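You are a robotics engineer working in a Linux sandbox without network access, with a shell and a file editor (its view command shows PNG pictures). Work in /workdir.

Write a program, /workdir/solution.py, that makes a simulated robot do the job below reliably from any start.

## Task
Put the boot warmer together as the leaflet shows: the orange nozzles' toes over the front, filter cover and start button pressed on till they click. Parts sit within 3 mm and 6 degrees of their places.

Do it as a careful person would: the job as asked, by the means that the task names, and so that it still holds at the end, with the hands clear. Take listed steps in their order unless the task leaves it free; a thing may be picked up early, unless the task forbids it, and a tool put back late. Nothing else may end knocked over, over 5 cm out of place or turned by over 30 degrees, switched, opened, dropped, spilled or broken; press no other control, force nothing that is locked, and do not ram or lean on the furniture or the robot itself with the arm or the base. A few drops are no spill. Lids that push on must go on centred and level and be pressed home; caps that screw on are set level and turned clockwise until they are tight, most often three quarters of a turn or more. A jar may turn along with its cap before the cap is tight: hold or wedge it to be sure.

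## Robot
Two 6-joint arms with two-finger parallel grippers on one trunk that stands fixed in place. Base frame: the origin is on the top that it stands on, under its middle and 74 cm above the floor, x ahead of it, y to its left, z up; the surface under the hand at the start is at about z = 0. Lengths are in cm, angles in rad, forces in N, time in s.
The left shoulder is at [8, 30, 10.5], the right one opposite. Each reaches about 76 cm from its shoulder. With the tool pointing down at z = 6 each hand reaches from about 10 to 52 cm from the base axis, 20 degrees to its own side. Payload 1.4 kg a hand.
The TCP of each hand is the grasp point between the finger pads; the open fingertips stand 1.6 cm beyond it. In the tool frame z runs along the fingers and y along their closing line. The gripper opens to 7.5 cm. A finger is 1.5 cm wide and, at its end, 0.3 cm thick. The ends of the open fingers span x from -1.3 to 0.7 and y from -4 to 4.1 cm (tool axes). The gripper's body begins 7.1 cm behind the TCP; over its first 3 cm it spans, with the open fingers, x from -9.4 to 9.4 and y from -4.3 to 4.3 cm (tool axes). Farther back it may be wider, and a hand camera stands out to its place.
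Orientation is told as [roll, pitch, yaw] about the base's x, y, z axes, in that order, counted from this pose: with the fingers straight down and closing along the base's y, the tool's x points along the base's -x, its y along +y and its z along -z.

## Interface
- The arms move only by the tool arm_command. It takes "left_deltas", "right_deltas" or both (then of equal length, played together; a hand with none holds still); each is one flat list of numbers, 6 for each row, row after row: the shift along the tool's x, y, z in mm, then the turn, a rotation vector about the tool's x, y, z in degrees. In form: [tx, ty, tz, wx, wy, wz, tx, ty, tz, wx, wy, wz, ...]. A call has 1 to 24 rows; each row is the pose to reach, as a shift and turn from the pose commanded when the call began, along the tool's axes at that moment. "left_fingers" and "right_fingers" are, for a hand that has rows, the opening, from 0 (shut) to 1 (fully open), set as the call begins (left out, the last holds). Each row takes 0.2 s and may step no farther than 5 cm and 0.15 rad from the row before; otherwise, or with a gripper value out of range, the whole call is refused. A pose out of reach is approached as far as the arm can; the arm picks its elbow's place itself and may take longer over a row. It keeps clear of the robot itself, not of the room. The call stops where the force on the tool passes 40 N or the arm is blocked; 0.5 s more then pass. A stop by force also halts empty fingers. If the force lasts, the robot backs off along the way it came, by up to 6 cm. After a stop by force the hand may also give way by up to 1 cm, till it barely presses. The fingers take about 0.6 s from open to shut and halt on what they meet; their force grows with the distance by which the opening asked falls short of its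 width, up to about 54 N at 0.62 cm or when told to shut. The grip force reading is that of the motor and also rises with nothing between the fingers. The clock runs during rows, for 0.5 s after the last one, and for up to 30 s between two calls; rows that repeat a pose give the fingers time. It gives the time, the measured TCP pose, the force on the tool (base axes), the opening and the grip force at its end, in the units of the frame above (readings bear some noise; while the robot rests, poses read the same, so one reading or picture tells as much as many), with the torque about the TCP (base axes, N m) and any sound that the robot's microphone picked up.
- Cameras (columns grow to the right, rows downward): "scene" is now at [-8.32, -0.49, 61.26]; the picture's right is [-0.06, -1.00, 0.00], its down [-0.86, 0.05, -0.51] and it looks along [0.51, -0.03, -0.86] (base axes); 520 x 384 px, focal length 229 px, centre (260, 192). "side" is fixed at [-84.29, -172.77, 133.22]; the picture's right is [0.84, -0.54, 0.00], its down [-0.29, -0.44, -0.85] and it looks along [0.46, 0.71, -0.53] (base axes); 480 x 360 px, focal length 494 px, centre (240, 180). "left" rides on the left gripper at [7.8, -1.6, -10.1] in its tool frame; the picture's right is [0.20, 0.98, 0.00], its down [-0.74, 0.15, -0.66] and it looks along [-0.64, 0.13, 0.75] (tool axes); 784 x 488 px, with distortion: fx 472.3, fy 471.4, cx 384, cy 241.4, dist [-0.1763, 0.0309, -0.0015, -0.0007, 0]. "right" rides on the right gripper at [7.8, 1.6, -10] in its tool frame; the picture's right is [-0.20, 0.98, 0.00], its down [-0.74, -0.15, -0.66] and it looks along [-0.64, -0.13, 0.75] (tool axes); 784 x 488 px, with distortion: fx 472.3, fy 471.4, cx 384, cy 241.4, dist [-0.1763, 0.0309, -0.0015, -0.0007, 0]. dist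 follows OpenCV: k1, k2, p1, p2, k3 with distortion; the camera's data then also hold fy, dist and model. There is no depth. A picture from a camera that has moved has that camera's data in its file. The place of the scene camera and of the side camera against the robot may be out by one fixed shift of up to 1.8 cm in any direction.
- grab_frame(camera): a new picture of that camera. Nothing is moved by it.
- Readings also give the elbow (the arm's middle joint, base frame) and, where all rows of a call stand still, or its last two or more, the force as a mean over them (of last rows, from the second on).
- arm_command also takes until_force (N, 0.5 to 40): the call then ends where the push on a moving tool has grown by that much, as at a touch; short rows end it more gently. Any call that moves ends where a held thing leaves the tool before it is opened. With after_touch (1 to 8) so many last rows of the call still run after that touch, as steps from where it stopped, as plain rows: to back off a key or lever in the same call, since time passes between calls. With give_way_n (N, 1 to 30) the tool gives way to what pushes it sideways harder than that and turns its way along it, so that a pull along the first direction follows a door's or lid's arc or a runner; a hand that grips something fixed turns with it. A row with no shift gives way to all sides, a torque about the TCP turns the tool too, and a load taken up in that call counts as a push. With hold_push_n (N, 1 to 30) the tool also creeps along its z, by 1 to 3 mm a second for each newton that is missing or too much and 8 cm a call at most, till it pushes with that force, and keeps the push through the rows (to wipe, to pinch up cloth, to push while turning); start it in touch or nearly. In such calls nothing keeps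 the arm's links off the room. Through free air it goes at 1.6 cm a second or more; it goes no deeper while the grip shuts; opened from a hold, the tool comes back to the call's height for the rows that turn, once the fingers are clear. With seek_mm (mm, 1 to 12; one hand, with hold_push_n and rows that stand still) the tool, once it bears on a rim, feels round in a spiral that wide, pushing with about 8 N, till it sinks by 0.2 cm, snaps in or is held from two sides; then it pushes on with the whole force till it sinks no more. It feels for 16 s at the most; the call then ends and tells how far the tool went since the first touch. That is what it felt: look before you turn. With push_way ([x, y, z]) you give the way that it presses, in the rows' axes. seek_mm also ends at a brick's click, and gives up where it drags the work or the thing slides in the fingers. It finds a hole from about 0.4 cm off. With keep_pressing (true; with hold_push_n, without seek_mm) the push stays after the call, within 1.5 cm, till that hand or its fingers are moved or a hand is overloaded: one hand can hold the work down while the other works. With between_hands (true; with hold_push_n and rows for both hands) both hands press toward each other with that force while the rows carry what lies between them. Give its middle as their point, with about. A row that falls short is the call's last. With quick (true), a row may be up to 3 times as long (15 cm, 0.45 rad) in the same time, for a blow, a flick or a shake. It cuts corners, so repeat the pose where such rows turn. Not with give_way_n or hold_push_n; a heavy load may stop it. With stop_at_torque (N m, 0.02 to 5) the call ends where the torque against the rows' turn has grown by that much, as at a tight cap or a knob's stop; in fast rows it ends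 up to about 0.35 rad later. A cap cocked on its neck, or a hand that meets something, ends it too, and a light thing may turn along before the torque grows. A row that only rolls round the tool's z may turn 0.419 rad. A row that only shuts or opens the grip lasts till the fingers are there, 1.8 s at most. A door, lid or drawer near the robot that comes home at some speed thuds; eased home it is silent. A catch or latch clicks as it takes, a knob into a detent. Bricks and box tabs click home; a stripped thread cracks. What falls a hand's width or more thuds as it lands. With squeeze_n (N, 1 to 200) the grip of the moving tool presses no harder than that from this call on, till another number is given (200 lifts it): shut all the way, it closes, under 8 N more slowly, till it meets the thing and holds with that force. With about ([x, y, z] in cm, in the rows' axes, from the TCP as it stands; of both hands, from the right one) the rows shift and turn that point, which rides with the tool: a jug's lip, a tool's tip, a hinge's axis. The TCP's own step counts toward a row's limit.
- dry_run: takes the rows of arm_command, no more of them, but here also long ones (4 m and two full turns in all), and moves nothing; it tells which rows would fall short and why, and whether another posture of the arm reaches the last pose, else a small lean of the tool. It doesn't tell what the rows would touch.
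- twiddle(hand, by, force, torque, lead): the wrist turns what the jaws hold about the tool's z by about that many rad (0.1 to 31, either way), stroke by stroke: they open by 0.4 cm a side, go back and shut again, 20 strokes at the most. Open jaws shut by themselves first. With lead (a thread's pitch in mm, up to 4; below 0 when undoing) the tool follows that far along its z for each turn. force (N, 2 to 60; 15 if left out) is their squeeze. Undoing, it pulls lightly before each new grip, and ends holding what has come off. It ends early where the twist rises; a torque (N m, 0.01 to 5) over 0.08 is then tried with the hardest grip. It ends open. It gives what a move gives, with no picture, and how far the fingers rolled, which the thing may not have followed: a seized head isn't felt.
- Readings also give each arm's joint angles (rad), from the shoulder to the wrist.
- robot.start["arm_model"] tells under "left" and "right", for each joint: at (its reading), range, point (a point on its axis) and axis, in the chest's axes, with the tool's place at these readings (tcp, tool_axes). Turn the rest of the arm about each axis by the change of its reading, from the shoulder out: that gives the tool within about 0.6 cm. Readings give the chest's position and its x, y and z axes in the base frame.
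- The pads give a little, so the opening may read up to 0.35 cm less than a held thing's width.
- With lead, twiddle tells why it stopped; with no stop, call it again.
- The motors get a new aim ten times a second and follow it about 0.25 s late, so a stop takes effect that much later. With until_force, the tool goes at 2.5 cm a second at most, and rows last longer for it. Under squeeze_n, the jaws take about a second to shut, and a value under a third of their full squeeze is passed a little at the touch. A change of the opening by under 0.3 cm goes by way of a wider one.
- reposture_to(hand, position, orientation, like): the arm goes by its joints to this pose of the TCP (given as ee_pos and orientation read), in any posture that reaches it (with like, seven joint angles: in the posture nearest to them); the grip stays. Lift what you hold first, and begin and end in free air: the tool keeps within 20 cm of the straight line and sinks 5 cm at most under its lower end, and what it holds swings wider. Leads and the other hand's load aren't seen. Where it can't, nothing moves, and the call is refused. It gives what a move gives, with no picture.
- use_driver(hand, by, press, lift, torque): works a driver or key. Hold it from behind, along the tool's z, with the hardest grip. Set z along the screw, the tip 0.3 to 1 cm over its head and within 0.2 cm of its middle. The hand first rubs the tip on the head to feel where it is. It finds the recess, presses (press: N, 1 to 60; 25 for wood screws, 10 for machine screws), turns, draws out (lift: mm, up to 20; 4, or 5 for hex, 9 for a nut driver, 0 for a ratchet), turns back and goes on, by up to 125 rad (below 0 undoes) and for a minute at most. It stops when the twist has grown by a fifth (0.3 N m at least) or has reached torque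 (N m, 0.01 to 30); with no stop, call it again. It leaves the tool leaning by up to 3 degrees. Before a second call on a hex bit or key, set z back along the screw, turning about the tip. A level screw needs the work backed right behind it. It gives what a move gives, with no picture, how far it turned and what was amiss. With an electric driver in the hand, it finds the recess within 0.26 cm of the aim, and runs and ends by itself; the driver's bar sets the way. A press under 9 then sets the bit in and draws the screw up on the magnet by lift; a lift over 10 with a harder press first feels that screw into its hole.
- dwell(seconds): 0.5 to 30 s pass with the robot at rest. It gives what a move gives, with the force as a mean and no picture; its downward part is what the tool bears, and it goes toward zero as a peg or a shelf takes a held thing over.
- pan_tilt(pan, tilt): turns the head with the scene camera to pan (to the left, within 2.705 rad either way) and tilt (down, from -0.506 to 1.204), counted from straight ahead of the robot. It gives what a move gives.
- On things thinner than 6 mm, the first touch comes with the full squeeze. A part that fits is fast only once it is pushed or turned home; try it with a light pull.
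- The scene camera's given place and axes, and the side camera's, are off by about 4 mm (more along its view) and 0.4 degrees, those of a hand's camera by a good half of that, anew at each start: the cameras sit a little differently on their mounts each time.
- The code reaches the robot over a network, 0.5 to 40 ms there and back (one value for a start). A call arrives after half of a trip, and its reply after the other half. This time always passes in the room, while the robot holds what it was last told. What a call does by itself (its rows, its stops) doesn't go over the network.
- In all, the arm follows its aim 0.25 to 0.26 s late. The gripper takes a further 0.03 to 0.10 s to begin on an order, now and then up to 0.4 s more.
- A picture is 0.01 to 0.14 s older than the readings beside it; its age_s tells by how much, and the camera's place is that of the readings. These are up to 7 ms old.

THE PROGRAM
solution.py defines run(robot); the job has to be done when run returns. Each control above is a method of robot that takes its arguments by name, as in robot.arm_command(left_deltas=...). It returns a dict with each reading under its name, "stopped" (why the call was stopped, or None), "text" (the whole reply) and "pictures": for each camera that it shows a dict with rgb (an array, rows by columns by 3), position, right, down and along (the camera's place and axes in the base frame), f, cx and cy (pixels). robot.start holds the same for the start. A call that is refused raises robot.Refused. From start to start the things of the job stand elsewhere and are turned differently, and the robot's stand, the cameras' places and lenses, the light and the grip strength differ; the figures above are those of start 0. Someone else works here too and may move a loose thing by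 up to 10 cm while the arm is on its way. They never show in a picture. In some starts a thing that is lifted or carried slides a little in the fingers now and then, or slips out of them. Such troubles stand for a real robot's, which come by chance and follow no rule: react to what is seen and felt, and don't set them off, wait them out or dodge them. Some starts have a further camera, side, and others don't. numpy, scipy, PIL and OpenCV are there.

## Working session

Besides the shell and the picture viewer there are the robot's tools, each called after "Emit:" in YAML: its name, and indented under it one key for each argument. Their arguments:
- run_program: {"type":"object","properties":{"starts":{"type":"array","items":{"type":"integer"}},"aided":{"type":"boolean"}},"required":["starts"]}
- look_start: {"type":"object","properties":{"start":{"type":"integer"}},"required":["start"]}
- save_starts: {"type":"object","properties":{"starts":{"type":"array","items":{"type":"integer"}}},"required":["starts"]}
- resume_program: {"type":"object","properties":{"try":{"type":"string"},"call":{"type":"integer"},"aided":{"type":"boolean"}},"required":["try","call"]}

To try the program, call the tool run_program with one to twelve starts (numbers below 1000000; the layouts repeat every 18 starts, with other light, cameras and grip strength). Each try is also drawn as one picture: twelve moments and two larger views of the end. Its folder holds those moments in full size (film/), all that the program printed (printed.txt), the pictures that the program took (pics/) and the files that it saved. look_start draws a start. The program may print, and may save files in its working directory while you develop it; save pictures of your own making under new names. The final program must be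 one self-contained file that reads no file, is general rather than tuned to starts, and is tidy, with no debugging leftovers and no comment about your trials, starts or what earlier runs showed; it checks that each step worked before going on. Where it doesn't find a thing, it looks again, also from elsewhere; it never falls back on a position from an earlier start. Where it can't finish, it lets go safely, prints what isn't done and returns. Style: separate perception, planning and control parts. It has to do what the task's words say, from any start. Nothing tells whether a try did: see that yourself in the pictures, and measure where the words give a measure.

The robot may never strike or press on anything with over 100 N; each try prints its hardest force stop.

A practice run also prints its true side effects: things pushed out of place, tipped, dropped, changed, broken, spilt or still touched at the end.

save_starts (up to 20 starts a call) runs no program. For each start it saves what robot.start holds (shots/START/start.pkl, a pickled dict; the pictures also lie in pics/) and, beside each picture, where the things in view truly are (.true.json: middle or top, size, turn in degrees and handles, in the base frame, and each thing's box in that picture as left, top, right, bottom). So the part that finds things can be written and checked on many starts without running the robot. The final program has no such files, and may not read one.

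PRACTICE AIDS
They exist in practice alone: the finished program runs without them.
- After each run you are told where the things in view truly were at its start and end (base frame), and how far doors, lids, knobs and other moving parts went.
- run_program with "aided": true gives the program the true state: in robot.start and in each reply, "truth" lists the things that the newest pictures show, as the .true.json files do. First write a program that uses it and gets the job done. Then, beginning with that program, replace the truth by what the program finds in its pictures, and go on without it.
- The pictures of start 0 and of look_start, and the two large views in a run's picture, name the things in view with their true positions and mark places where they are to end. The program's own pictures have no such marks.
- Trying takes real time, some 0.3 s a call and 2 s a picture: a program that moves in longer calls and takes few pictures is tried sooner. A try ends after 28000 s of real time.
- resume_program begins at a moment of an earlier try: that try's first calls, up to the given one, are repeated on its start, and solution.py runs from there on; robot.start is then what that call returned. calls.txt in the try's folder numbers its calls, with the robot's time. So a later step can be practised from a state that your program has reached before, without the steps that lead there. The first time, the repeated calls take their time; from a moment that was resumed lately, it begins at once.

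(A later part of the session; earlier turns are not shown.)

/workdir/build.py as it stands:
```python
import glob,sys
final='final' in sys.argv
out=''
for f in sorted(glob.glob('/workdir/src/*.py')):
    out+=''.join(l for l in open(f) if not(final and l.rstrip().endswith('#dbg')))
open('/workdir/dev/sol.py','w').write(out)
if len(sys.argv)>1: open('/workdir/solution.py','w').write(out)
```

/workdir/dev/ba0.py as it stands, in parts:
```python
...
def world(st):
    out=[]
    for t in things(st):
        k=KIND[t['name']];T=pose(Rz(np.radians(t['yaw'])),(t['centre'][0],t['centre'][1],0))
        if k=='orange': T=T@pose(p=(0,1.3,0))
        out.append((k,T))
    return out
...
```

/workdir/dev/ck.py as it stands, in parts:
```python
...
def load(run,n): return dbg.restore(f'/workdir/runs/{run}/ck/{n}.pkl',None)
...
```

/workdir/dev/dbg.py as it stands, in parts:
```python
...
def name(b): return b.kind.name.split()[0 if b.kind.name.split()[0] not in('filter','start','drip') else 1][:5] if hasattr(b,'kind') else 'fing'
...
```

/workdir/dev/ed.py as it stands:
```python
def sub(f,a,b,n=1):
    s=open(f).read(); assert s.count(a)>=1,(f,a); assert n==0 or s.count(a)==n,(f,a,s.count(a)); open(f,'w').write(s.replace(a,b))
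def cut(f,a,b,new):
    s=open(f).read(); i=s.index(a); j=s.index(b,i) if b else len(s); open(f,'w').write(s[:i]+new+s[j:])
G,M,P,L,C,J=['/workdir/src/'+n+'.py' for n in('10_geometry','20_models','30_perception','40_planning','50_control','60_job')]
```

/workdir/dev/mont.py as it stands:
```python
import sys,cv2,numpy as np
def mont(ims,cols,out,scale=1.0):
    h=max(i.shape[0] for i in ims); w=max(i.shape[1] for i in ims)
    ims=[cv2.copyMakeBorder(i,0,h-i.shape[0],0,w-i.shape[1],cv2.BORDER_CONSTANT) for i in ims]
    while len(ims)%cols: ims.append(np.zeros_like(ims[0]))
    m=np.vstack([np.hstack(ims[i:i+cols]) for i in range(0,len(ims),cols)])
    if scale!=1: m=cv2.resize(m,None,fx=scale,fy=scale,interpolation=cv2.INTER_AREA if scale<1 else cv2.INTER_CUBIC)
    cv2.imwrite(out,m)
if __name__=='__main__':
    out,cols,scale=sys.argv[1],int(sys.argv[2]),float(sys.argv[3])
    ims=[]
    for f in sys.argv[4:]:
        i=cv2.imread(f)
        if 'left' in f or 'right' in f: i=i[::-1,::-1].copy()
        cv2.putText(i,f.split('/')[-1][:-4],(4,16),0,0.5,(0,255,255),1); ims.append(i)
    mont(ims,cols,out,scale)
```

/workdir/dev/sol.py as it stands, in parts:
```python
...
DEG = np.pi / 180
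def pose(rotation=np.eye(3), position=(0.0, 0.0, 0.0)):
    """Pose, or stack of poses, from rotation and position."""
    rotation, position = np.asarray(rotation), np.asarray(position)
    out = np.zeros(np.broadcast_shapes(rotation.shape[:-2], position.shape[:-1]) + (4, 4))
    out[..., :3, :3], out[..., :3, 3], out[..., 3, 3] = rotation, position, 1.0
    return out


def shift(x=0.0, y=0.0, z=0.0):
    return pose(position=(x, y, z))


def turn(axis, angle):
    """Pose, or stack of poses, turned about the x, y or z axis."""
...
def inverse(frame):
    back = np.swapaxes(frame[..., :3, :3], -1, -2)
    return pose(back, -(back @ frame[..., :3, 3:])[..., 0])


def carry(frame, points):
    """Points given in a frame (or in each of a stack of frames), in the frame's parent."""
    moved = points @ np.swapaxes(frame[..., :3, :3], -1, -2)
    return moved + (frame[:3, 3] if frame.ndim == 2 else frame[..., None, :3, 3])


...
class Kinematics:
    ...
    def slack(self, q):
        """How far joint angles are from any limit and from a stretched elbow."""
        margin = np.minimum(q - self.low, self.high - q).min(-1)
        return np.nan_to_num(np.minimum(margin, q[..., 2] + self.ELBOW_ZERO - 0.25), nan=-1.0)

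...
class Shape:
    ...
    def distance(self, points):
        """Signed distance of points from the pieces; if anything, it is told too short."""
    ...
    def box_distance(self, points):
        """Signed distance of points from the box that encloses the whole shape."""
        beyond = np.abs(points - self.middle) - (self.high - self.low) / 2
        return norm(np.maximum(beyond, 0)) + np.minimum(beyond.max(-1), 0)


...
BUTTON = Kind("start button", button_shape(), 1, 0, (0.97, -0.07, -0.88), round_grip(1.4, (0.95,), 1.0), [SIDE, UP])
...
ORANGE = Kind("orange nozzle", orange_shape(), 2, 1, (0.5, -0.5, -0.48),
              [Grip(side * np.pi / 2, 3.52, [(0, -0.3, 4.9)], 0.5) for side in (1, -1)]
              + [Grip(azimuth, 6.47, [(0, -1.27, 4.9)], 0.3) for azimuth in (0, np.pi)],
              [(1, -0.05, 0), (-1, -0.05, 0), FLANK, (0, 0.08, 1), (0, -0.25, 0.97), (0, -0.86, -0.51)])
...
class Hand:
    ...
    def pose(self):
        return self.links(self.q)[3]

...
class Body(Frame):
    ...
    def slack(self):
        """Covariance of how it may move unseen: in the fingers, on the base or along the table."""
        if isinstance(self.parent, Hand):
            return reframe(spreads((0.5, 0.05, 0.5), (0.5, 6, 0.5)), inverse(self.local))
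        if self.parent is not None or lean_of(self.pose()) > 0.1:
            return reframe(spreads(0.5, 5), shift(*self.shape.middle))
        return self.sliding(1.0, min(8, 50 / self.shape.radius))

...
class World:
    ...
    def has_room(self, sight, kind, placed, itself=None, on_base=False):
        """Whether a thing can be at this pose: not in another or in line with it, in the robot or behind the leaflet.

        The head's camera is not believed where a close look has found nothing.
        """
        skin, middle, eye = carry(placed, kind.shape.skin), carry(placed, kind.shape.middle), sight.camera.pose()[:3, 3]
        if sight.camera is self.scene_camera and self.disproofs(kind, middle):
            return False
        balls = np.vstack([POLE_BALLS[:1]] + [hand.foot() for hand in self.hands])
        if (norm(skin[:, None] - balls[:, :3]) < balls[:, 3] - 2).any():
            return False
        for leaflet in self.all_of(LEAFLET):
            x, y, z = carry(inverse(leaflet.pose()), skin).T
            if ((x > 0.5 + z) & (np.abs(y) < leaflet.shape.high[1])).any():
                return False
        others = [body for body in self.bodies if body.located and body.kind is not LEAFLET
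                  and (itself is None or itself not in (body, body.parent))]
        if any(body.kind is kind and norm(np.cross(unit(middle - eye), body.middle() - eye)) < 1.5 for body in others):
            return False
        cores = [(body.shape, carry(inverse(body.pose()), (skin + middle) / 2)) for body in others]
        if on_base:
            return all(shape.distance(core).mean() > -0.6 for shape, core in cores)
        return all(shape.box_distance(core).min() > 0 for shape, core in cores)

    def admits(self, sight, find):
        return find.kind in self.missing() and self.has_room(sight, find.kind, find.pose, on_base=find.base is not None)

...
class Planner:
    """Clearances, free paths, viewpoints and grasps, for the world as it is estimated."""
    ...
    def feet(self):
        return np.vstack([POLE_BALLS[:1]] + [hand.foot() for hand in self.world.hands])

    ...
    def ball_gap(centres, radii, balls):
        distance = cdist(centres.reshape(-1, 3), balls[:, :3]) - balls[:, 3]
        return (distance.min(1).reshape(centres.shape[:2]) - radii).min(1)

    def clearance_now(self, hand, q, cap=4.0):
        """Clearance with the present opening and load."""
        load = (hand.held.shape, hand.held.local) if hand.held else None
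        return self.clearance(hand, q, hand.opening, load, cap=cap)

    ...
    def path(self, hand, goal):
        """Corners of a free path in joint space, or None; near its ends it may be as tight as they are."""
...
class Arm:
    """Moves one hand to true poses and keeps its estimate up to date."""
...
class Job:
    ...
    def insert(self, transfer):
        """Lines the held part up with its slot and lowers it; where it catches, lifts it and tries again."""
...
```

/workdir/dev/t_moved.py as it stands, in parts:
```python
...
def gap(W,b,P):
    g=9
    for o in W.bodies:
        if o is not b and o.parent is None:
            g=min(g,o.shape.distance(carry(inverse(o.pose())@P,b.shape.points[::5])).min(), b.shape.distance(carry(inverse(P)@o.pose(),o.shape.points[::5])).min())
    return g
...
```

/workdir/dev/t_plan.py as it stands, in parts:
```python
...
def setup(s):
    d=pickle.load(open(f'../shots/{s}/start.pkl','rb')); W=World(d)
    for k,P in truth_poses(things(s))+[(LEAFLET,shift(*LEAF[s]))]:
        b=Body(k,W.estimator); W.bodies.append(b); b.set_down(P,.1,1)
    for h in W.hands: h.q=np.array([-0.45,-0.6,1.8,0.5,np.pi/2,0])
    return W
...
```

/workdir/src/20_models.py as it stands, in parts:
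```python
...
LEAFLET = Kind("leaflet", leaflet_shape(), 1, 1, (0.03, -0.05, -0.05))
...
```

View /workdir/runs/030_start206/film.png

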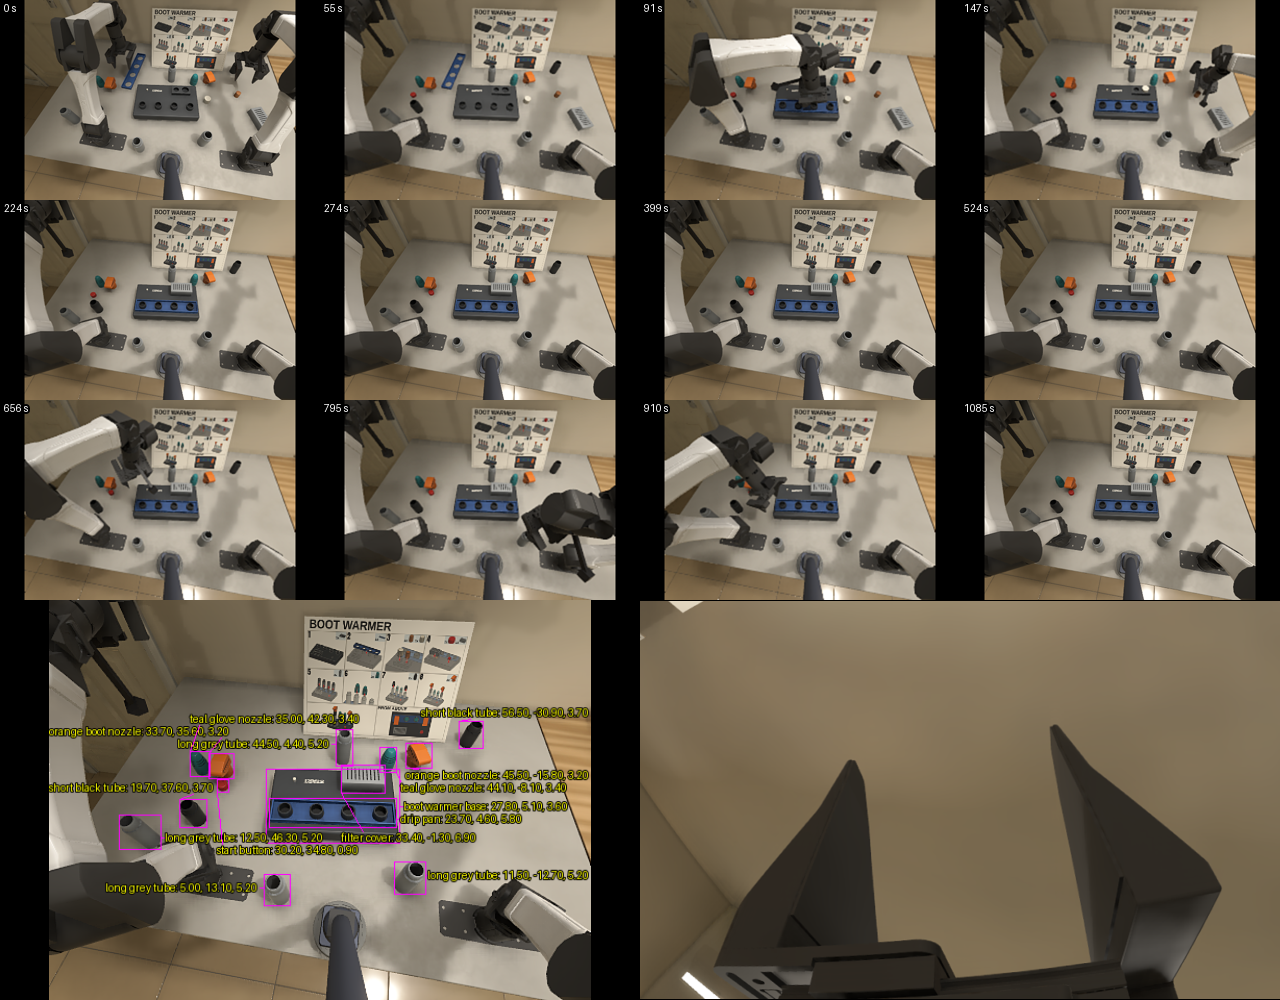

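```bash
cd /workdir; ls runs/030_start206/pics/*.png | sed -n 40,62p | xargs -n1 basename | tr '\n' ' '; P=runs/030_start206/pics; python3 dev/mont.py v/m.png 3 0.5 $(ls $P/*_left.png $P/*_right.png | sort | awk -F/ '{split($4,a,"_"); if (a[1]>=137 && a[1]<=175) print}' | head -9); python3 - <<'EOF'
import sys; sys.path.insert(0,'dev')
from sol import *
O=shift(33.7,35.6,0)@turn('z',-88*DEG)@shift(0,1.28,0); B=shift(30.2,34.8,0)
skin=carry(B,BUTTON.shape.skin); mid=carry(B,BUTTON.shape.middle); core=carry(inverse(O),(skin+mid)/2)
print('box',ORANGE.shape.box_distance(core).min(),'true',ORANGE.shape.distance(core).min(),ORANGE.shape.distance(carry(inverse(O),skin)).min())
EOF
```

```text
113_left.png 117_right.png 121_scene.png 123_right.png 125_right.png 133_right.png 137_right.png 138_left.png 141_right.png 142_left.png 145_right.png 146_left.png 150_right.png 153_scene.png 155_left.png 157_left.png 161_scene.png 163_left.png 166_left.png 169_scene.png 171_left.png 174_left.png 177_scene.png box -0.406259672401756 true 2.156262839731969 1.462466693924413
```

View /workdir/v/m.png

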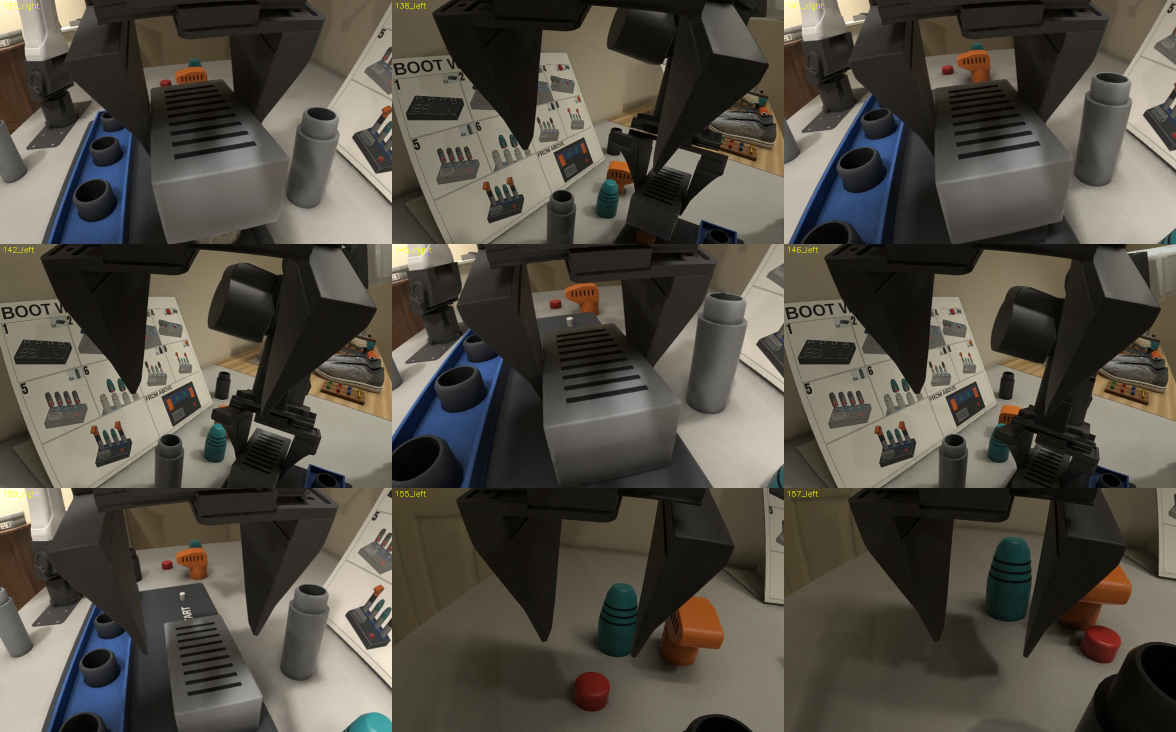

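```bash
cd /workdir/dev; cat > t_room.py <<'EOF'
from t_moved import *
import collections,types
rng=np.random.default_rng(0); bad=collections.Counter(); tot=collections.Counter(); ex=[]
for s in range(18):
    W=setup(s); PL=Planner(W)
    cam=types.SimpleNamespace(pose=lambda:shift(-8,0,61)); sight=types.SimpleNamespace(camera=cam)
    for m in list(W.bodies):
        if m.kind is LEAFLET: continue
        P0=m.pose()
        for _ in range(int(sys.argv[1])):
            a,d=rng.uniform(0,7),rng.uniform(3,10); P=shift(d*np.cos(a),d*np.sin(a))@P0@turn('z',rng.normal(0,.07)); sk=carry(P,m.shape.skin)
            ok=W.has_room(sight,m.kind,P,m); tot[m.kind.name]+=1
            if not ok and gap(W,m,P)>0.3 and PL.ball_gap(sk[None],0.,PL.feet())[0]>-1.5:
                bad[m.kind.name]+=1
                o=min((o for o in W.bodies if o is not m),key=lambda o:o.shape.box_distance(carry(inverse(o.pose()),sk)).min())
                ex.append(f"{m.kind.name[:6]}~{o.kind.name[:6]}")
print(sum(tot.values()),collections.Counter(ex))
EOF
timeout 250 python3 t_room.py 25
cat > /tmp/e.py <<'EOF'
from ed import *
cut(P,'''        cores = [(body.shape, carry(''','''    def admits(''','''        cores = [(body.shape, carry(inverse(body.pose()), (skin + middle) / 2)) for body in others]
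        if on_base:
            return all(shape.distance(core).mean() > -0.6 for shape, core in cores)
        return all((shape.distance if shape is ORANGE.shape else shape.box_distance)(core).min() > 0 for shape, core in cores)

''')
sub(P,'''        The head's camera is not believed where a close look has found nothing.
''','''        Small things fit under a boot nozzle's toe. The head's camera is not believed where a close look has found nothing.
''')
EOF
PYTHONPATH=.:$PYTHONPATH python3 /tmp/e.py; cd ..; python3 build.py; cd dev; timeout 250 python3 t_room.py 25
```

```text
7200 Counter({'start ~orange': 5, 'cedar ~leafle': 4, 'air fi~orange': 3, 'black ~leafle': 3, 'cedar ~orange': 1})
7200 Counter({'cedar ~leafle': 4, 'black ~leafle': 3})
```

```bash
cd /workdir; ls dev/exp.py dev/faults.json 2>&1; python3 build.py dev; grep -n "shape is ORANGE.shape" solution.py | cut -c1-80
```

```text
ls: cannot access 'dev/exp.py': No such file or directory
ls: cannot access 'dev/faults.json': No such file or directory
1406:        return all((shape.distance if shape is ORANGE.shape else shape.box_
```

Emit:
run_program:
  starts: [206,200,208,209]
  aided: true

```text
start 206: the program ran to its end; ended at 763 s after 473 calls; force stops 0; side effects: none; picture: runs/031_start206/film.png
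truly, at the start (base frame, cm): boot warmer base middle [27.8, 5.1, 3.6], turned 97.0 degrees; drip pan middle [48.3, 26.8, 0.8], turned -4.0 degrees; long grey tube middle [5.0, 13.1, 5.2], turned 142.0 degrees; long grey tube middle [12.5, 46.3, 5.2], turned -147.0 degrees; long grey tube middle [11.5, -12.7, 5.2], turned -143.0 degrees; long grey tube middle [44.5, 4.4, 5.2], turned 160.0 degrees; short black tube middle [19.7, 37.6, 3.7], turned -84.0 degrees; orange boot nozzle middle [33.7, 35.6, 3.2], turned -88.0 degrees; teal glove nozzle middle [35.0, 42.3, 3.4], turned -135.0 degrees; short black tube middle [56.5, -30.9, 3.7], turned -30.0 degrees; orange boot nozzle middle [45.5, -15.8, 3.2], turned -66.0 degrees; teal glove nozzle middle [44.1, -8.1, 3.4], turned -86.0 degrees; air filter middle [32.9, -15.0, 1.6], turned -96.0 degrees; cedar cartridge middle [38.7, -30.6, 1.6], turned 116.0 degrees; filter cover middle [26.1, -38.7, 1.9], turned 20.0 degrees; start button middle [27.4, 43.6, 0.9], turned -94.0 degrees
truly, at the end (base frame, cm): boot warmer base middle [27.8, 5.1, 3.6], turned 97.0 degrees; drip pan middle [23.7, 4.7, 5.8], turned -83.0 degrees; long grey tube middle [22.4, 15.4, 10.6], turned 166.0 degrees; long grey tube middle [24.9, -6.1, 10.6], turned 53.0 degrees; long grey tube middle [23.2, 8.2, 10.6], turned -105.0 degrees; long grey tube middle [24.1, 1.1, 10.6], turned 130.0 degrees; short black tube middle [22.3, 15.4, 17.6], turned -92.0 degrees; orange boot nozzle middle [26.2, -5.8, 22.6], turned 97.0 degrees; teal glove nozzle middle [23.2, 8.2, 17.3], turned 68.0 degrees; short black tube middle [24.9, -6.0, 17.6], turned 37.0 degrees; orange boot nozzle middle [23.6, 15.6, 22.6], turned 97.0 degrees; teal glove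 nozzle middle [24.1, 1.1, 17.3], turned -65.0 degrees; air filter middle [33.7, -3.3, 6.6], turned -89.0 degrees; cedar cartridge middle [33.1, 0.9, 6.6], turned 176.0 degrees; filter cover middle [33.4, -1.3, 6.9], turned 97.0 degrees; start button middle [31.7, 15.1, 5.9], turned 171.0 degrees
Setback: the drip pan seems not to have stayed in its place.
Setback: the right arm cannot reach that far.
The boot warmer is put together.

start 200: the program ran to its end; ended at 1335 s after 495 calls; force stops 0; side effects: none; picture: runs/031_start200/film.png
truly, at the start (base frame, cm): boot warmer base middle [16.3, 1.2, 3.6], turned -85.0 degrees; drip pan middle [35.0, 1.0, 0.8], turned 84.0 degrees; long grey tube middle [46.9, 5.9, 5.2], turned -43.0 degrees; long grey tube middle [20.4, 24.0, 5.2], turned 67.0 degrees; long grey tube middle [20.7, -20.1, 5.2], turned 155.0 degrees; long grey tube middle [40.5, -52.1, 5.2], turned -28.0 degrees; short black tube middle [36.8, 40.9, 3.7], turned 125.0 degrees; orange boot nozzle middle [29.5, 23.4, 3.2], turned -83.0 degrees; teal glove nozzle middle [37.7, 33.0, 3.4], turned 122.0 degrees; short black tube middle [55.8, -32.8, 3.7], turned 13.0 degrees; orange boot nozzle middle [37.9, -32.5, 3.2], turned -76.0 degrees; teal glove nozzle middle [40.2, -20.8, 3.4], turned -115.0 degrees; air filter middle [30.1, -32.0, 1.6], turned -81.0 degrees; cedar cartridge middle [25.6, -41.8, 1.6], turned 73.0 degrees; filter cover middle [34.9, -42.4, 1.9], turned -87.0 degrees; start button middle [22.4, 32.2, 0.9], turned -85.0 degrees
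truly, at the end (base frame, cm): boot warmer base middle [16.3, 1.2, 3.6], turned -85.0 degrees; drip pan middle [20.4, 1.5, 5.8], turned 95.0 degrees; long grey tube middle [19.6, 12.3, 10.6], turned -60.0 degrees; long grey tube middle [21.3, -9.2, 10.6], turned 5.0 degrees; long grey tube middle [20.1, 5.2, 10.6], turned -157.0 degrees; long grey tube middle [20.8, -2.0, 10.6], turned 66.0 degrees; short black tube middle [19.6, 12.3, 17.6], turned 49.0 degrees; orange boot nozzle middle [18.2, 12.1, 22.6], turned -83.0 degrees; teal glove nozzle middle [20.7, -2.0, 17.3], turned 47.0 degrees; short black tube middle [21.2, -9.2, 17.6], turned 74.0 degrees; orange boot nozzle middle [36.4, 28.3, 3.2], turned -1.0 degrees; teal glove nozzle middle [20.1, 5.1, 17.3], turned -40.0 degrees; air filter middle [10.7, 9.9, 6.6], turned 0.0 degrees; cedar cartridge middle [11.0, 5.4, 6.6], turned -145.0 degrees; filter cover middle [10.9, 7.8, 6.9], turned 95.0 degrees; start button middle [12.1, -8.7, 5.9], turned 158.0 degrees
Setback: the cedar cartridge has moved.
Setback: the right arm was held up.
Setback: the right arm finds no free path.
Setback: the right arm finds no free path.
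Setback: the right arm finds no free path.
Setback: the right arm finds no free path.
Setback: the right arm finds no free path.
Setback: the right arm finds no free path.
Setback: the right arm finds no free path.
Setback: the right arm finds no free path.
Setback: the right arm finds no free path.
Setback: the right arm finds no free path.
Setback: the right arm finds no free path.
Setback: the right arm finds no free path.
Setback: the right arm finds no free path.
Setback: the right arm finds no free path.
Setback: the right arm finds no free path.
Setback: the right arm finds no free path.
Setback: the right arm finds no free path.
Setback: the right arm finds no free path.
Setback: the right arm finds no free path.
Setback: the right arm finds no free path.
Setback: the right arm finds no free path.
Setback: the right arm finds no free path.
Setback: the right arm finds no free path.
Setback: the right arm finds no free path.
Setback: the right arm finds no free path.
Setback: the right arm finds no free path.
Setback: the right arm finds no free path.
Setback: the right arm finds no free path.
Setback: the right arm finds no free path.
Setback: the right arm finds no free path.
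Setback: the right arm finds no free path.
Setback: the right arm finds no free path.
Setback: the right arm finds no free path.
Setback: the right arm finds no free path.
Setback: the right arm finds no free path.
Setback: the right arm finds no free path.
Setback: the right arm finds no free path.
Setback: the right arm finds no free path.
Setback: the right arm finds no free path.
Setback: the right arm finds no free path.
Setback: the right arm finds no free path.
Setback: the right arm finds no free path.
Setback: the right arm finds no free path.
Setback: the right arm finds no free path.
Setback: the right arm finds no free path.
Setback: the right arm finds no free path.
Setback: the right arm finds no free path.
Setback: the right arm finds no free path.
Setback: the right arm finds no free path.
Setback: the right arm finds no free path.
Setback: the right arm finds no free path.
Cannot go on: there were too many setbacks.
Setback: the right arm finds no free path.
Setback: the right arm finds no free path.
Setback: the right arm finds no free path.
Not done: orange nozzle.

start 208: the program ran to its end; ended at 753 s after 462 calls; force stops 0; side effects: none; picture: runs/031_start208/film.png
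truly, at the start (base frame, cm): boot warmer base middle [31.3, 13.1, 3.6], turned 30.0 degrees; drip pan middle [27.4, 37.2, 0.8], turned -1.0 degrees; long grey tube middle [7.7, 48.3, 5.2], turned -127.0 degrees; long grey tube middle [45.8, 61.9, 5.2], turned 150.0 degrees; long grey tube middle [11.9, -8.1, 5.2], turned -28.0 degrees; long grey tube middle [45.2, -13.4, 5.2], turned 91.0 degrees; short black tube middle [13.4, 55.4, 3.7], turned 45.0 degrees; orange boot nozzle middle [27.5, 46.1, 3.2], turned -61.0 degrees; teal glove nozzle middle [46.6, 45.6, 3.4], turned -123.0 degrees; short black tube middle [47.4, -23.2, 3.7], turned -136.0 degrees; orange boot nozzle middle [30.3, -14.4, 3.2], turned -73.0 degrees; teal glove nozzle middle [46.7, -6.5, 3.4], turned -94.0 degrees; air filter middle [35.6, -7.8, 1.6], turned 28.0 degrees; cedar cartridge middle [58.9, -6.8, 1.6], turned -176.0 degrees; filter cover middle [35.0, -23.2, 1.9], turned -174.0 degrees; start button middle [16.7, 48.8, 0.9], turned 72.0 degrees
truly, at the end (base frame, cm): boot warmer base middle [31.3, 13.1, 3.6], turned 30.0 degrees; drip pan middle [29.1, 16.7, 5.8], turned 30.0 degrees; long grey tube middle [32.3, 18.5, 10.6], turned 144.0 degrees; long grey tube middle [26.0, 14.8, 10.6], turned 91.0 degrees; long grey tube middle [38.6, 22.1, 10.6], turned 28.0 degrees; long grey tube middle [19.8, 11.2, 10.6], turned 127.0 degrees; short black tube middle [38.5, 22.1, 17.6], turned -32.0 degrees; orange boot nozzle middle [20.5, 10.1, 22.6], turned 30.0 degrees; teal glove nozzle middle [32.3, 18.6, 17.3], turned -171.0 degrees; short black tube middle [19.8, 11.2, 17.6], turned -70.0 degrees; orange boot nozzle middle [39.2, 21.0, 22.6], turned 27.0 degrees; teal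 glove nozzle middle [26.0, 14.8, 17.3], turned -36.0 degrees; air filter middle [25.9, 4.3, 6.6], turned 30.0 degrees; cedar cartridge middle [29.6, 6.6, 6.6], turned -175.0 degrees; filter cover middle [27.7, 5.4, 6.9], turned -150.0 degrees; start button middle [42.0, 13.5, 5.9], turned 16.0 degrees
The boot warmer is put together.

start 209: the program ran to its end; ended at 686 s after 441 calls; force stops 0; side effects: none; picture: runs/031_start209/film.png
truly, at the start (base frame, cm): boot warmer base middle [34.4, -3.3, 3.6], turned -89.0 degrees; drip pan middle [16.3, -8.1, 0.8], turned -103.0 degrees; long grey tube middle [49.1, 35.4, 5.2], turned 97.0 degrees; long grey tube middle [49.5, 42.9, 5.2], turned -127.0 degrees; long grey tube middle [49.1, -17.1, 5.2], turned -100.0 degrees; long grey tube middle [51.2, -49.1, 5.2], turned -175.0 degrees; short black tube middle [51.2, 24.7, 3.7], turned 171.0 degrees; orange boot nozzle middle [23.0, 25.3, 3.2], turned -55.0 degrees; teal glove nozzle middle [38.3, 35.9, 3.4], turned -93.0 degrees; short black tube middle [44.0, -29.8, 3.7], turned 157.0 degrees; orange boot nozzle middle [26.3, -33.6, 3.2], turned -104.0 degrees; teal glove nozzle middle [34.6, -23.6, 3.4], turned -90.0 degrees; air filter middle [22.7, -26.3, 1.6], turned -84.0 degrees; cedar cartridge middle [48.9, -39.7, 1.6], turned 178.0 degrees; filter cover middle [42.3, -40.0, 1.9], turned 94.0 degrees; start button middle [38.2, 30.2, 0.9], turned -85.0 degrees
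truly, at the end (base frame, cm): boot warmer base middle [34.4, -3.3, 3.6], turned -89.0 degrees; drip pan middle [38.5, -3.2, 5.8], turned -89.0 degrees; long grey tube middle [38.3, 7.6, 10.6], turned 68.0 degrees; long grey tube middle [38.5, 0.4, 10.6], turned 142.0 degrees; long grey tube middle [38.8, -14.0, 10.6], turned -97.0 degrees; long grey tube middle [38.6, -6.8, 10.6], turned -79.0 degrees; short black tube middle [38.3, 7.6, 17.6], turned 122.0 degrees; orange boot nozzle middle [37.5, -13.9, 22.6], turned -88.0 degrees; teal glove nozzle middle [38.5, 0.5, 17.3], turned -160.0 degrees; short black tube middle [38.7, -13.9, 17.6], turned -156.0 degrees; orange boot nozzle middle [37.0, 7.6, 22.6], turned -89.0 degrees; teal glove nozzle middle [38.6, -6.8, 17.3], turned -67.0 degrees; air filter middle [29.3, 5.8, 6.6], turned -3.0 degrees; cedar cartridge middle [29.5, 1.3, 6.6], turned -116.0 degrees; filter cover middle [29.4, 3.6, 6.9], turned -89.0 degrees; start button middle [29.6, -12.9, 5.9], turned 141.0 degrees
The boot warmer is put together.
```

```bash
cd /workdir; R=runs/031_start200; n=$(grep -n "held up" $R/log.txt | head -1 | cut -d: -f1); sed -n "$((n-32)),$((n+14))p" $R/log.txt | cut -c1-230
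```

```text
#410 676 r n2 [ 38.96 -32.07   5.29] lag [-0.05 -0.02 -0.04] [ 0. -0.  0.] F [ 0 -1  0] o5.7 g0   
#411 678 r n3 [ 38.97 -32.04   5.29] lag [-0.04  0.01 -0.04] [ 0. -0.  0.] F [-2  0  0] o3.53 g39 {'n': 40, 'fingers': 0.0}  
#412 679 r n4 [ 38.81 -32.07   8.29] lag [-0.19  0.01 -0.52] [0.1 0.6 0.1] F [0 0 0] o3.53 g39   
#413 LOOK 143 right orang:0.89/0.7 | err base[ 0.04  0.06 -0.14]t0/0.1 orang[ 0.14  0.02 -0.  ]t1/2.0
#414 682 r n12 [36.44  0.39  8.61] lag [-0.28 -0.02 -0.17] [ 0.3 -0.1  0.2] F [-2 -2 -2] o3.53 g39   
#415 LOOK 144 right orang:0.91/0.7 | err base[ 0.04  0.06 -0.14]t0/0.1 orang[0.07 0.05 0.  ]t2/0.1
#416 684 r n5 [36.85  0.46  6.59] lag [-0.21 -0.01  0.16] [0.3 0.2 0.2] F [-1  1  0] o3.53 g39   
#417 685 r n3 [36.77  0.37  5.43] lag [-0.17 -0.08  0.01] [0.2 0.3 0.2] F [1 1 1] o3.53 g39   
#418 686 r n2 [36.79  0.43  5.29] lag [-0.1  -0.1   0.17] [0.4 0.3 0.3] F [0 1 1] o3.53 g39   
#419 688 r n3 [36.77  0.45  5.24] lag [-0.12 -0.08  0.12] [0.2 0.2 0.3] F [-1 -2  0] o4.8 g0 {'fingers': 0.64}  
#420 690 r n7 [35.79 -0.24 10.77] lag [-0.07 -0.01 -0.71] [-0.2  0.5  0.3] F [-1  0  0] o4.8 g0   
#421 LOOK 145 right orang:0.91/1.0 | err base[ 0.04  0.05 -0.14]t0/0.1
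CHECKPOINT 421
#422 694 r n18 [ 32.84 -43.75  40.29] lag [ 0.03 -0.07 -0.31] [-0.2  0.1 -0.7] F [0 0 1] o4.8 g0   
#423 LOOK 146 scene base:0.91/0.3 pan:0.91/0.7 orang:0.95/1.0 cover:0.92/1.0 grey:0.94/0.5 grey:0.97/0.5 grey:0.94/0.5 grey:0.92/0.5 black:0.99/0.3 black:0.88/1.0 teal:1.00/1.0 teal:0.96/1.0 orang:0.89/1.0 butto:0.77/1.0 | err bas
  misfit orange nozzle 0.04 0.06 2.0
  misfit orange nozzle 0.04 0.06 2.0
TRANSFER orange nozzle left at [37.1  0.9  0. ] -> slot [21.4 -9.1 19.9] lean 0 tilt 40 wide 7.5 cost 1.0 real 817s
#424 699 l n18 [33.93  4.14  9.98] lag [ 0.09  0.09 -0.13] [-0.2 -0.1  0.1] F [-6  3 -3] o7.5 g0 {'fingers': 1.0}  
#425 LOOK 147 left base:0.77/0.0 pan:0.87/0.2 orang:0.89/0.8 | err base[ 0.03  0.05 -0.14]t0/0.1
  pick moved 0.10 aside 0.29 back 2.5
#426 701 l n5 [34.77  1.7   7.07] lag [-0.18 -0.01 -0.14] [ 0.   0.1 -0.1] F [0 1 1] o7.5 g0   
#427 LOOK 148 left base:0.81/0.0 orang:0.84/1.0 | err base[ 0.03  0.06 -0.14]t0/0.1
  pick moved 0.21 aside 0.20 back 0.0
#428 703 l n4 [35.66  0.47  5.2 ] lag [-0.28  0.1  -0.11] [ 0.2  0.4 -0.5] F [-1  0  0] o7.5 g0   
#429 704 l n2 [36.03  0.21  5.42] lag [-0.09 -0.07  0.15] [-0.2 -0.  -0.1] F [1 0 0] o7.5 g0   
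#430 704 l n2 [35.94  0.33  5.09] lag [-0.   -0.12  0.1 ] [-0.3 -0.1  0. ] F [0 0 0] o7.5 g0   
#431 706 l n3 [35.85  0.43  4.94] lag [-0.09 -0.01 -0.06] [-0.1 -0.2 -0.1] F [-1  0  0] o6.51 g40 {'n': 40, 'fingers': 0.0}  
#432 707 l n4 [35.76  0.5   7.94] lag [-0.18  0.08 -0.57] [ 0.4  0.3 -0.1] F [1 0 0] o6.51 g40   
#433 LOOK 149 left base:0.78/0.0 orang:0.83/0.9 | err base[ 0.03  0.06 -0.14]t0/0.1 orang[ 0.05  0.15 -0.04]t1/0.1
#434 711 l n14 [20.03 -8.99 28.75] lag [-0.07  0.15  0.05] [-0.2 -0.3 -0.1] F [ 2 -2  4] o6.51 g40   
#435 719 r n23 [  8.18 -18.41  38.21] lag [0. 0. 0.] [0. 0. 0.] F [-1  0 -2] o7.5 g0 {'fingers': 1.0}  
SETBACK the right arm was held up
CHECKPOINT 435
#436 720 l n3 [20.01 -8.99 28.7 ] lag [-0.09  0.15  0.01] [-0.1 -0.3 -0.1] F [ 0 -1  1] o6.51 g40 {'n': 40, 'fingers': 0.0}  
SETBACK the right arm finds no free path
CHECKPOINT 436
#437 732 l n3 [20.   -9.   28.67] lag [-0.1   0.14 -0.02] [-0.  -0.3 -0.1] F [1 0 0] o6.51 g40 {'n': 40, 'fingers': 0.0}  
SETBACK the right arm finds no free path
CHECKPOINT 437
#438 743 l n3 [19.99 -9.   28.64] lag [-0.11  0.14 -0.05] [-0.  -0.3 -0.1] F [1 0 0] o6.51 g40 {'n': 40, 'fingers': 0.0}  
SETBACK the right arm finds no free path
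CHECKPOINT 438
#439 755 l n3 [19.98 -9.01 28.62] lag [-0.12  0.13 -0.07] [-0.  -0.3 -0.1] F [-1  0  0] o6.51 g40 {'n': 40, 'fingers': 0.0}  
SETBACK the right arm finds no free path
CHECKPOINT 439
#440 767 l n3 [19.98 -9.02 28.59] lag [-0.12  0.12 -0.1 ] [ 0.  -0.2 -0.2] F [0 0 0] o6.51 g40 {'n': 40, 'fingers': 0.0}  
```

View /workdir/runs/031_start200/film.png

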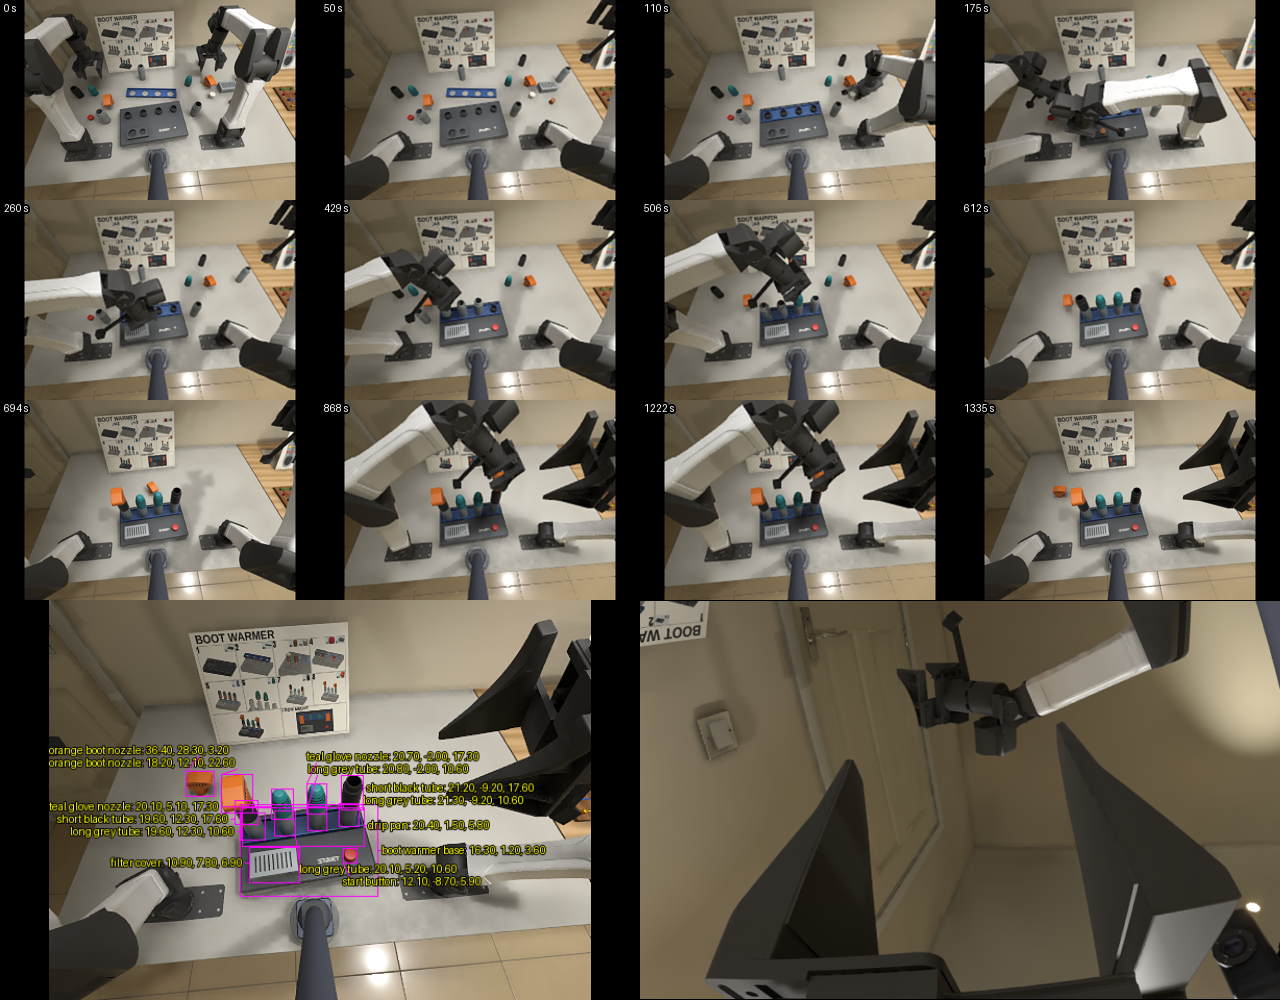

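```bash
cd /workdir/dev; cat ck.py; cat > /tmp/t.py <<'EOF'
from ck import *
import pickle
f=open('/workdir/runs/031_start200/moves.pkl','rb'); Ms=[]
while True:
    try: Ms.append(pickle.load(f))
    except EOFError: break
m=[m for m in Ms if m['call']==435][0]; print(m['r']['text'][:900]); print(m['r']['right_joint angles'])
job=load('031_start200',435); H=job.world.hands[1]; print('q',H.q.round(3),'slack',H.kinematics.slack(H.q),'barred',[b.round(2) for b in H.barred]); print(H.kinematics.low,H.kinematics.high)
print('clear',job.planner.clearance_now(H,H.q[None]), job.planner.clearance_now(H,Arm.PARKED[None]))
EOF
PYTHONPATH=.:$PYTHONPATH python3 /tmp/t.py
```

```text
import os; os.environ['NOSAVE']='1'
import sol,dbg,pickle,cv2,numpy as np,time,sys
from sol import *
dbg.G.update(vars(sol)); dbg.LOG[0]=open('/dev/null','w')
def load(run,n): return dbg.restore(f'/workdir/runs/{run}/ck/{n}.pkl',None)
def show(W):
    for b in W.bodies: print(b.kind.name,np.round(b.middle(),1),round(np.degrees(lean_of(b.pose()))),'lost'*bool(b.lost),'seated'*b.seated,end='; ')
    print([np.round(h.column()[0,:3],1) for h in W.hands])
time: 719.3
left_ee_pos: [20.79, -8.17, 28.27]
left_orientation: [-0.016, -0.656, -1.476]
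left_wrist_force: [0.1, 0.1, 0.1]
left_torque: [0.02, -0.01, 0.0]
left_opening: 6.51
left_grip_force: 39.6
left_joint angles: [1.141, 0.291, 0.0, 0.913, 1.312, 1.353, -0.271]
left_elbow: [9.99, 21.3, 35.78]
right_ee_pos: [9.32, -17.23, 39.14]
right_orientation: [-0.047, -1.182, 1.384]
right_wrist_force: [-1.0, -0.2, -2.0]
right_torque: [0.06, 0.0, 0.06]
right_opening: 7.5
right_grip_force: 0.1
right_joint angles: [1.614, -0.792, 0.0, 1.415, 1.351, 1.829, 0.089]
right_elbow: [6.7, -46.8, 29.0]
right hand out of reach, approached as far as the arm can: row 19 (row 19: joint 4 at its end (1 is at the shoulder); short by 0.7 cm and 0.035 rad)
right joints allow a turn about the tool's z of: [0.0, 0.0]
chest position: [-0.01, 0.0, 10.49]
chest axes: [[1.0, 0.0, 0.0], [0.0, 1.0, 0.0], [0.0, 0.0, 1.0]]
hea
[1.614, -0.792, 0.0, 1.415, 1.351, 1.829, 0.089]
q [-1.539 -0.469  1.465  3.315  1.322 -3.057] slack -1.7794900898158106 barred [array([ 1.1 , -0.78,  1.72,  1.41,  1.3 , -0.23])]
[-2.58309 -1.53589  0.03491 -1.53589  0.03491 -2.05949] [3.01942 2.05949 3.05433 1.53589 3.10669 2.05949]
clear [-2.2128694] [4.]
```

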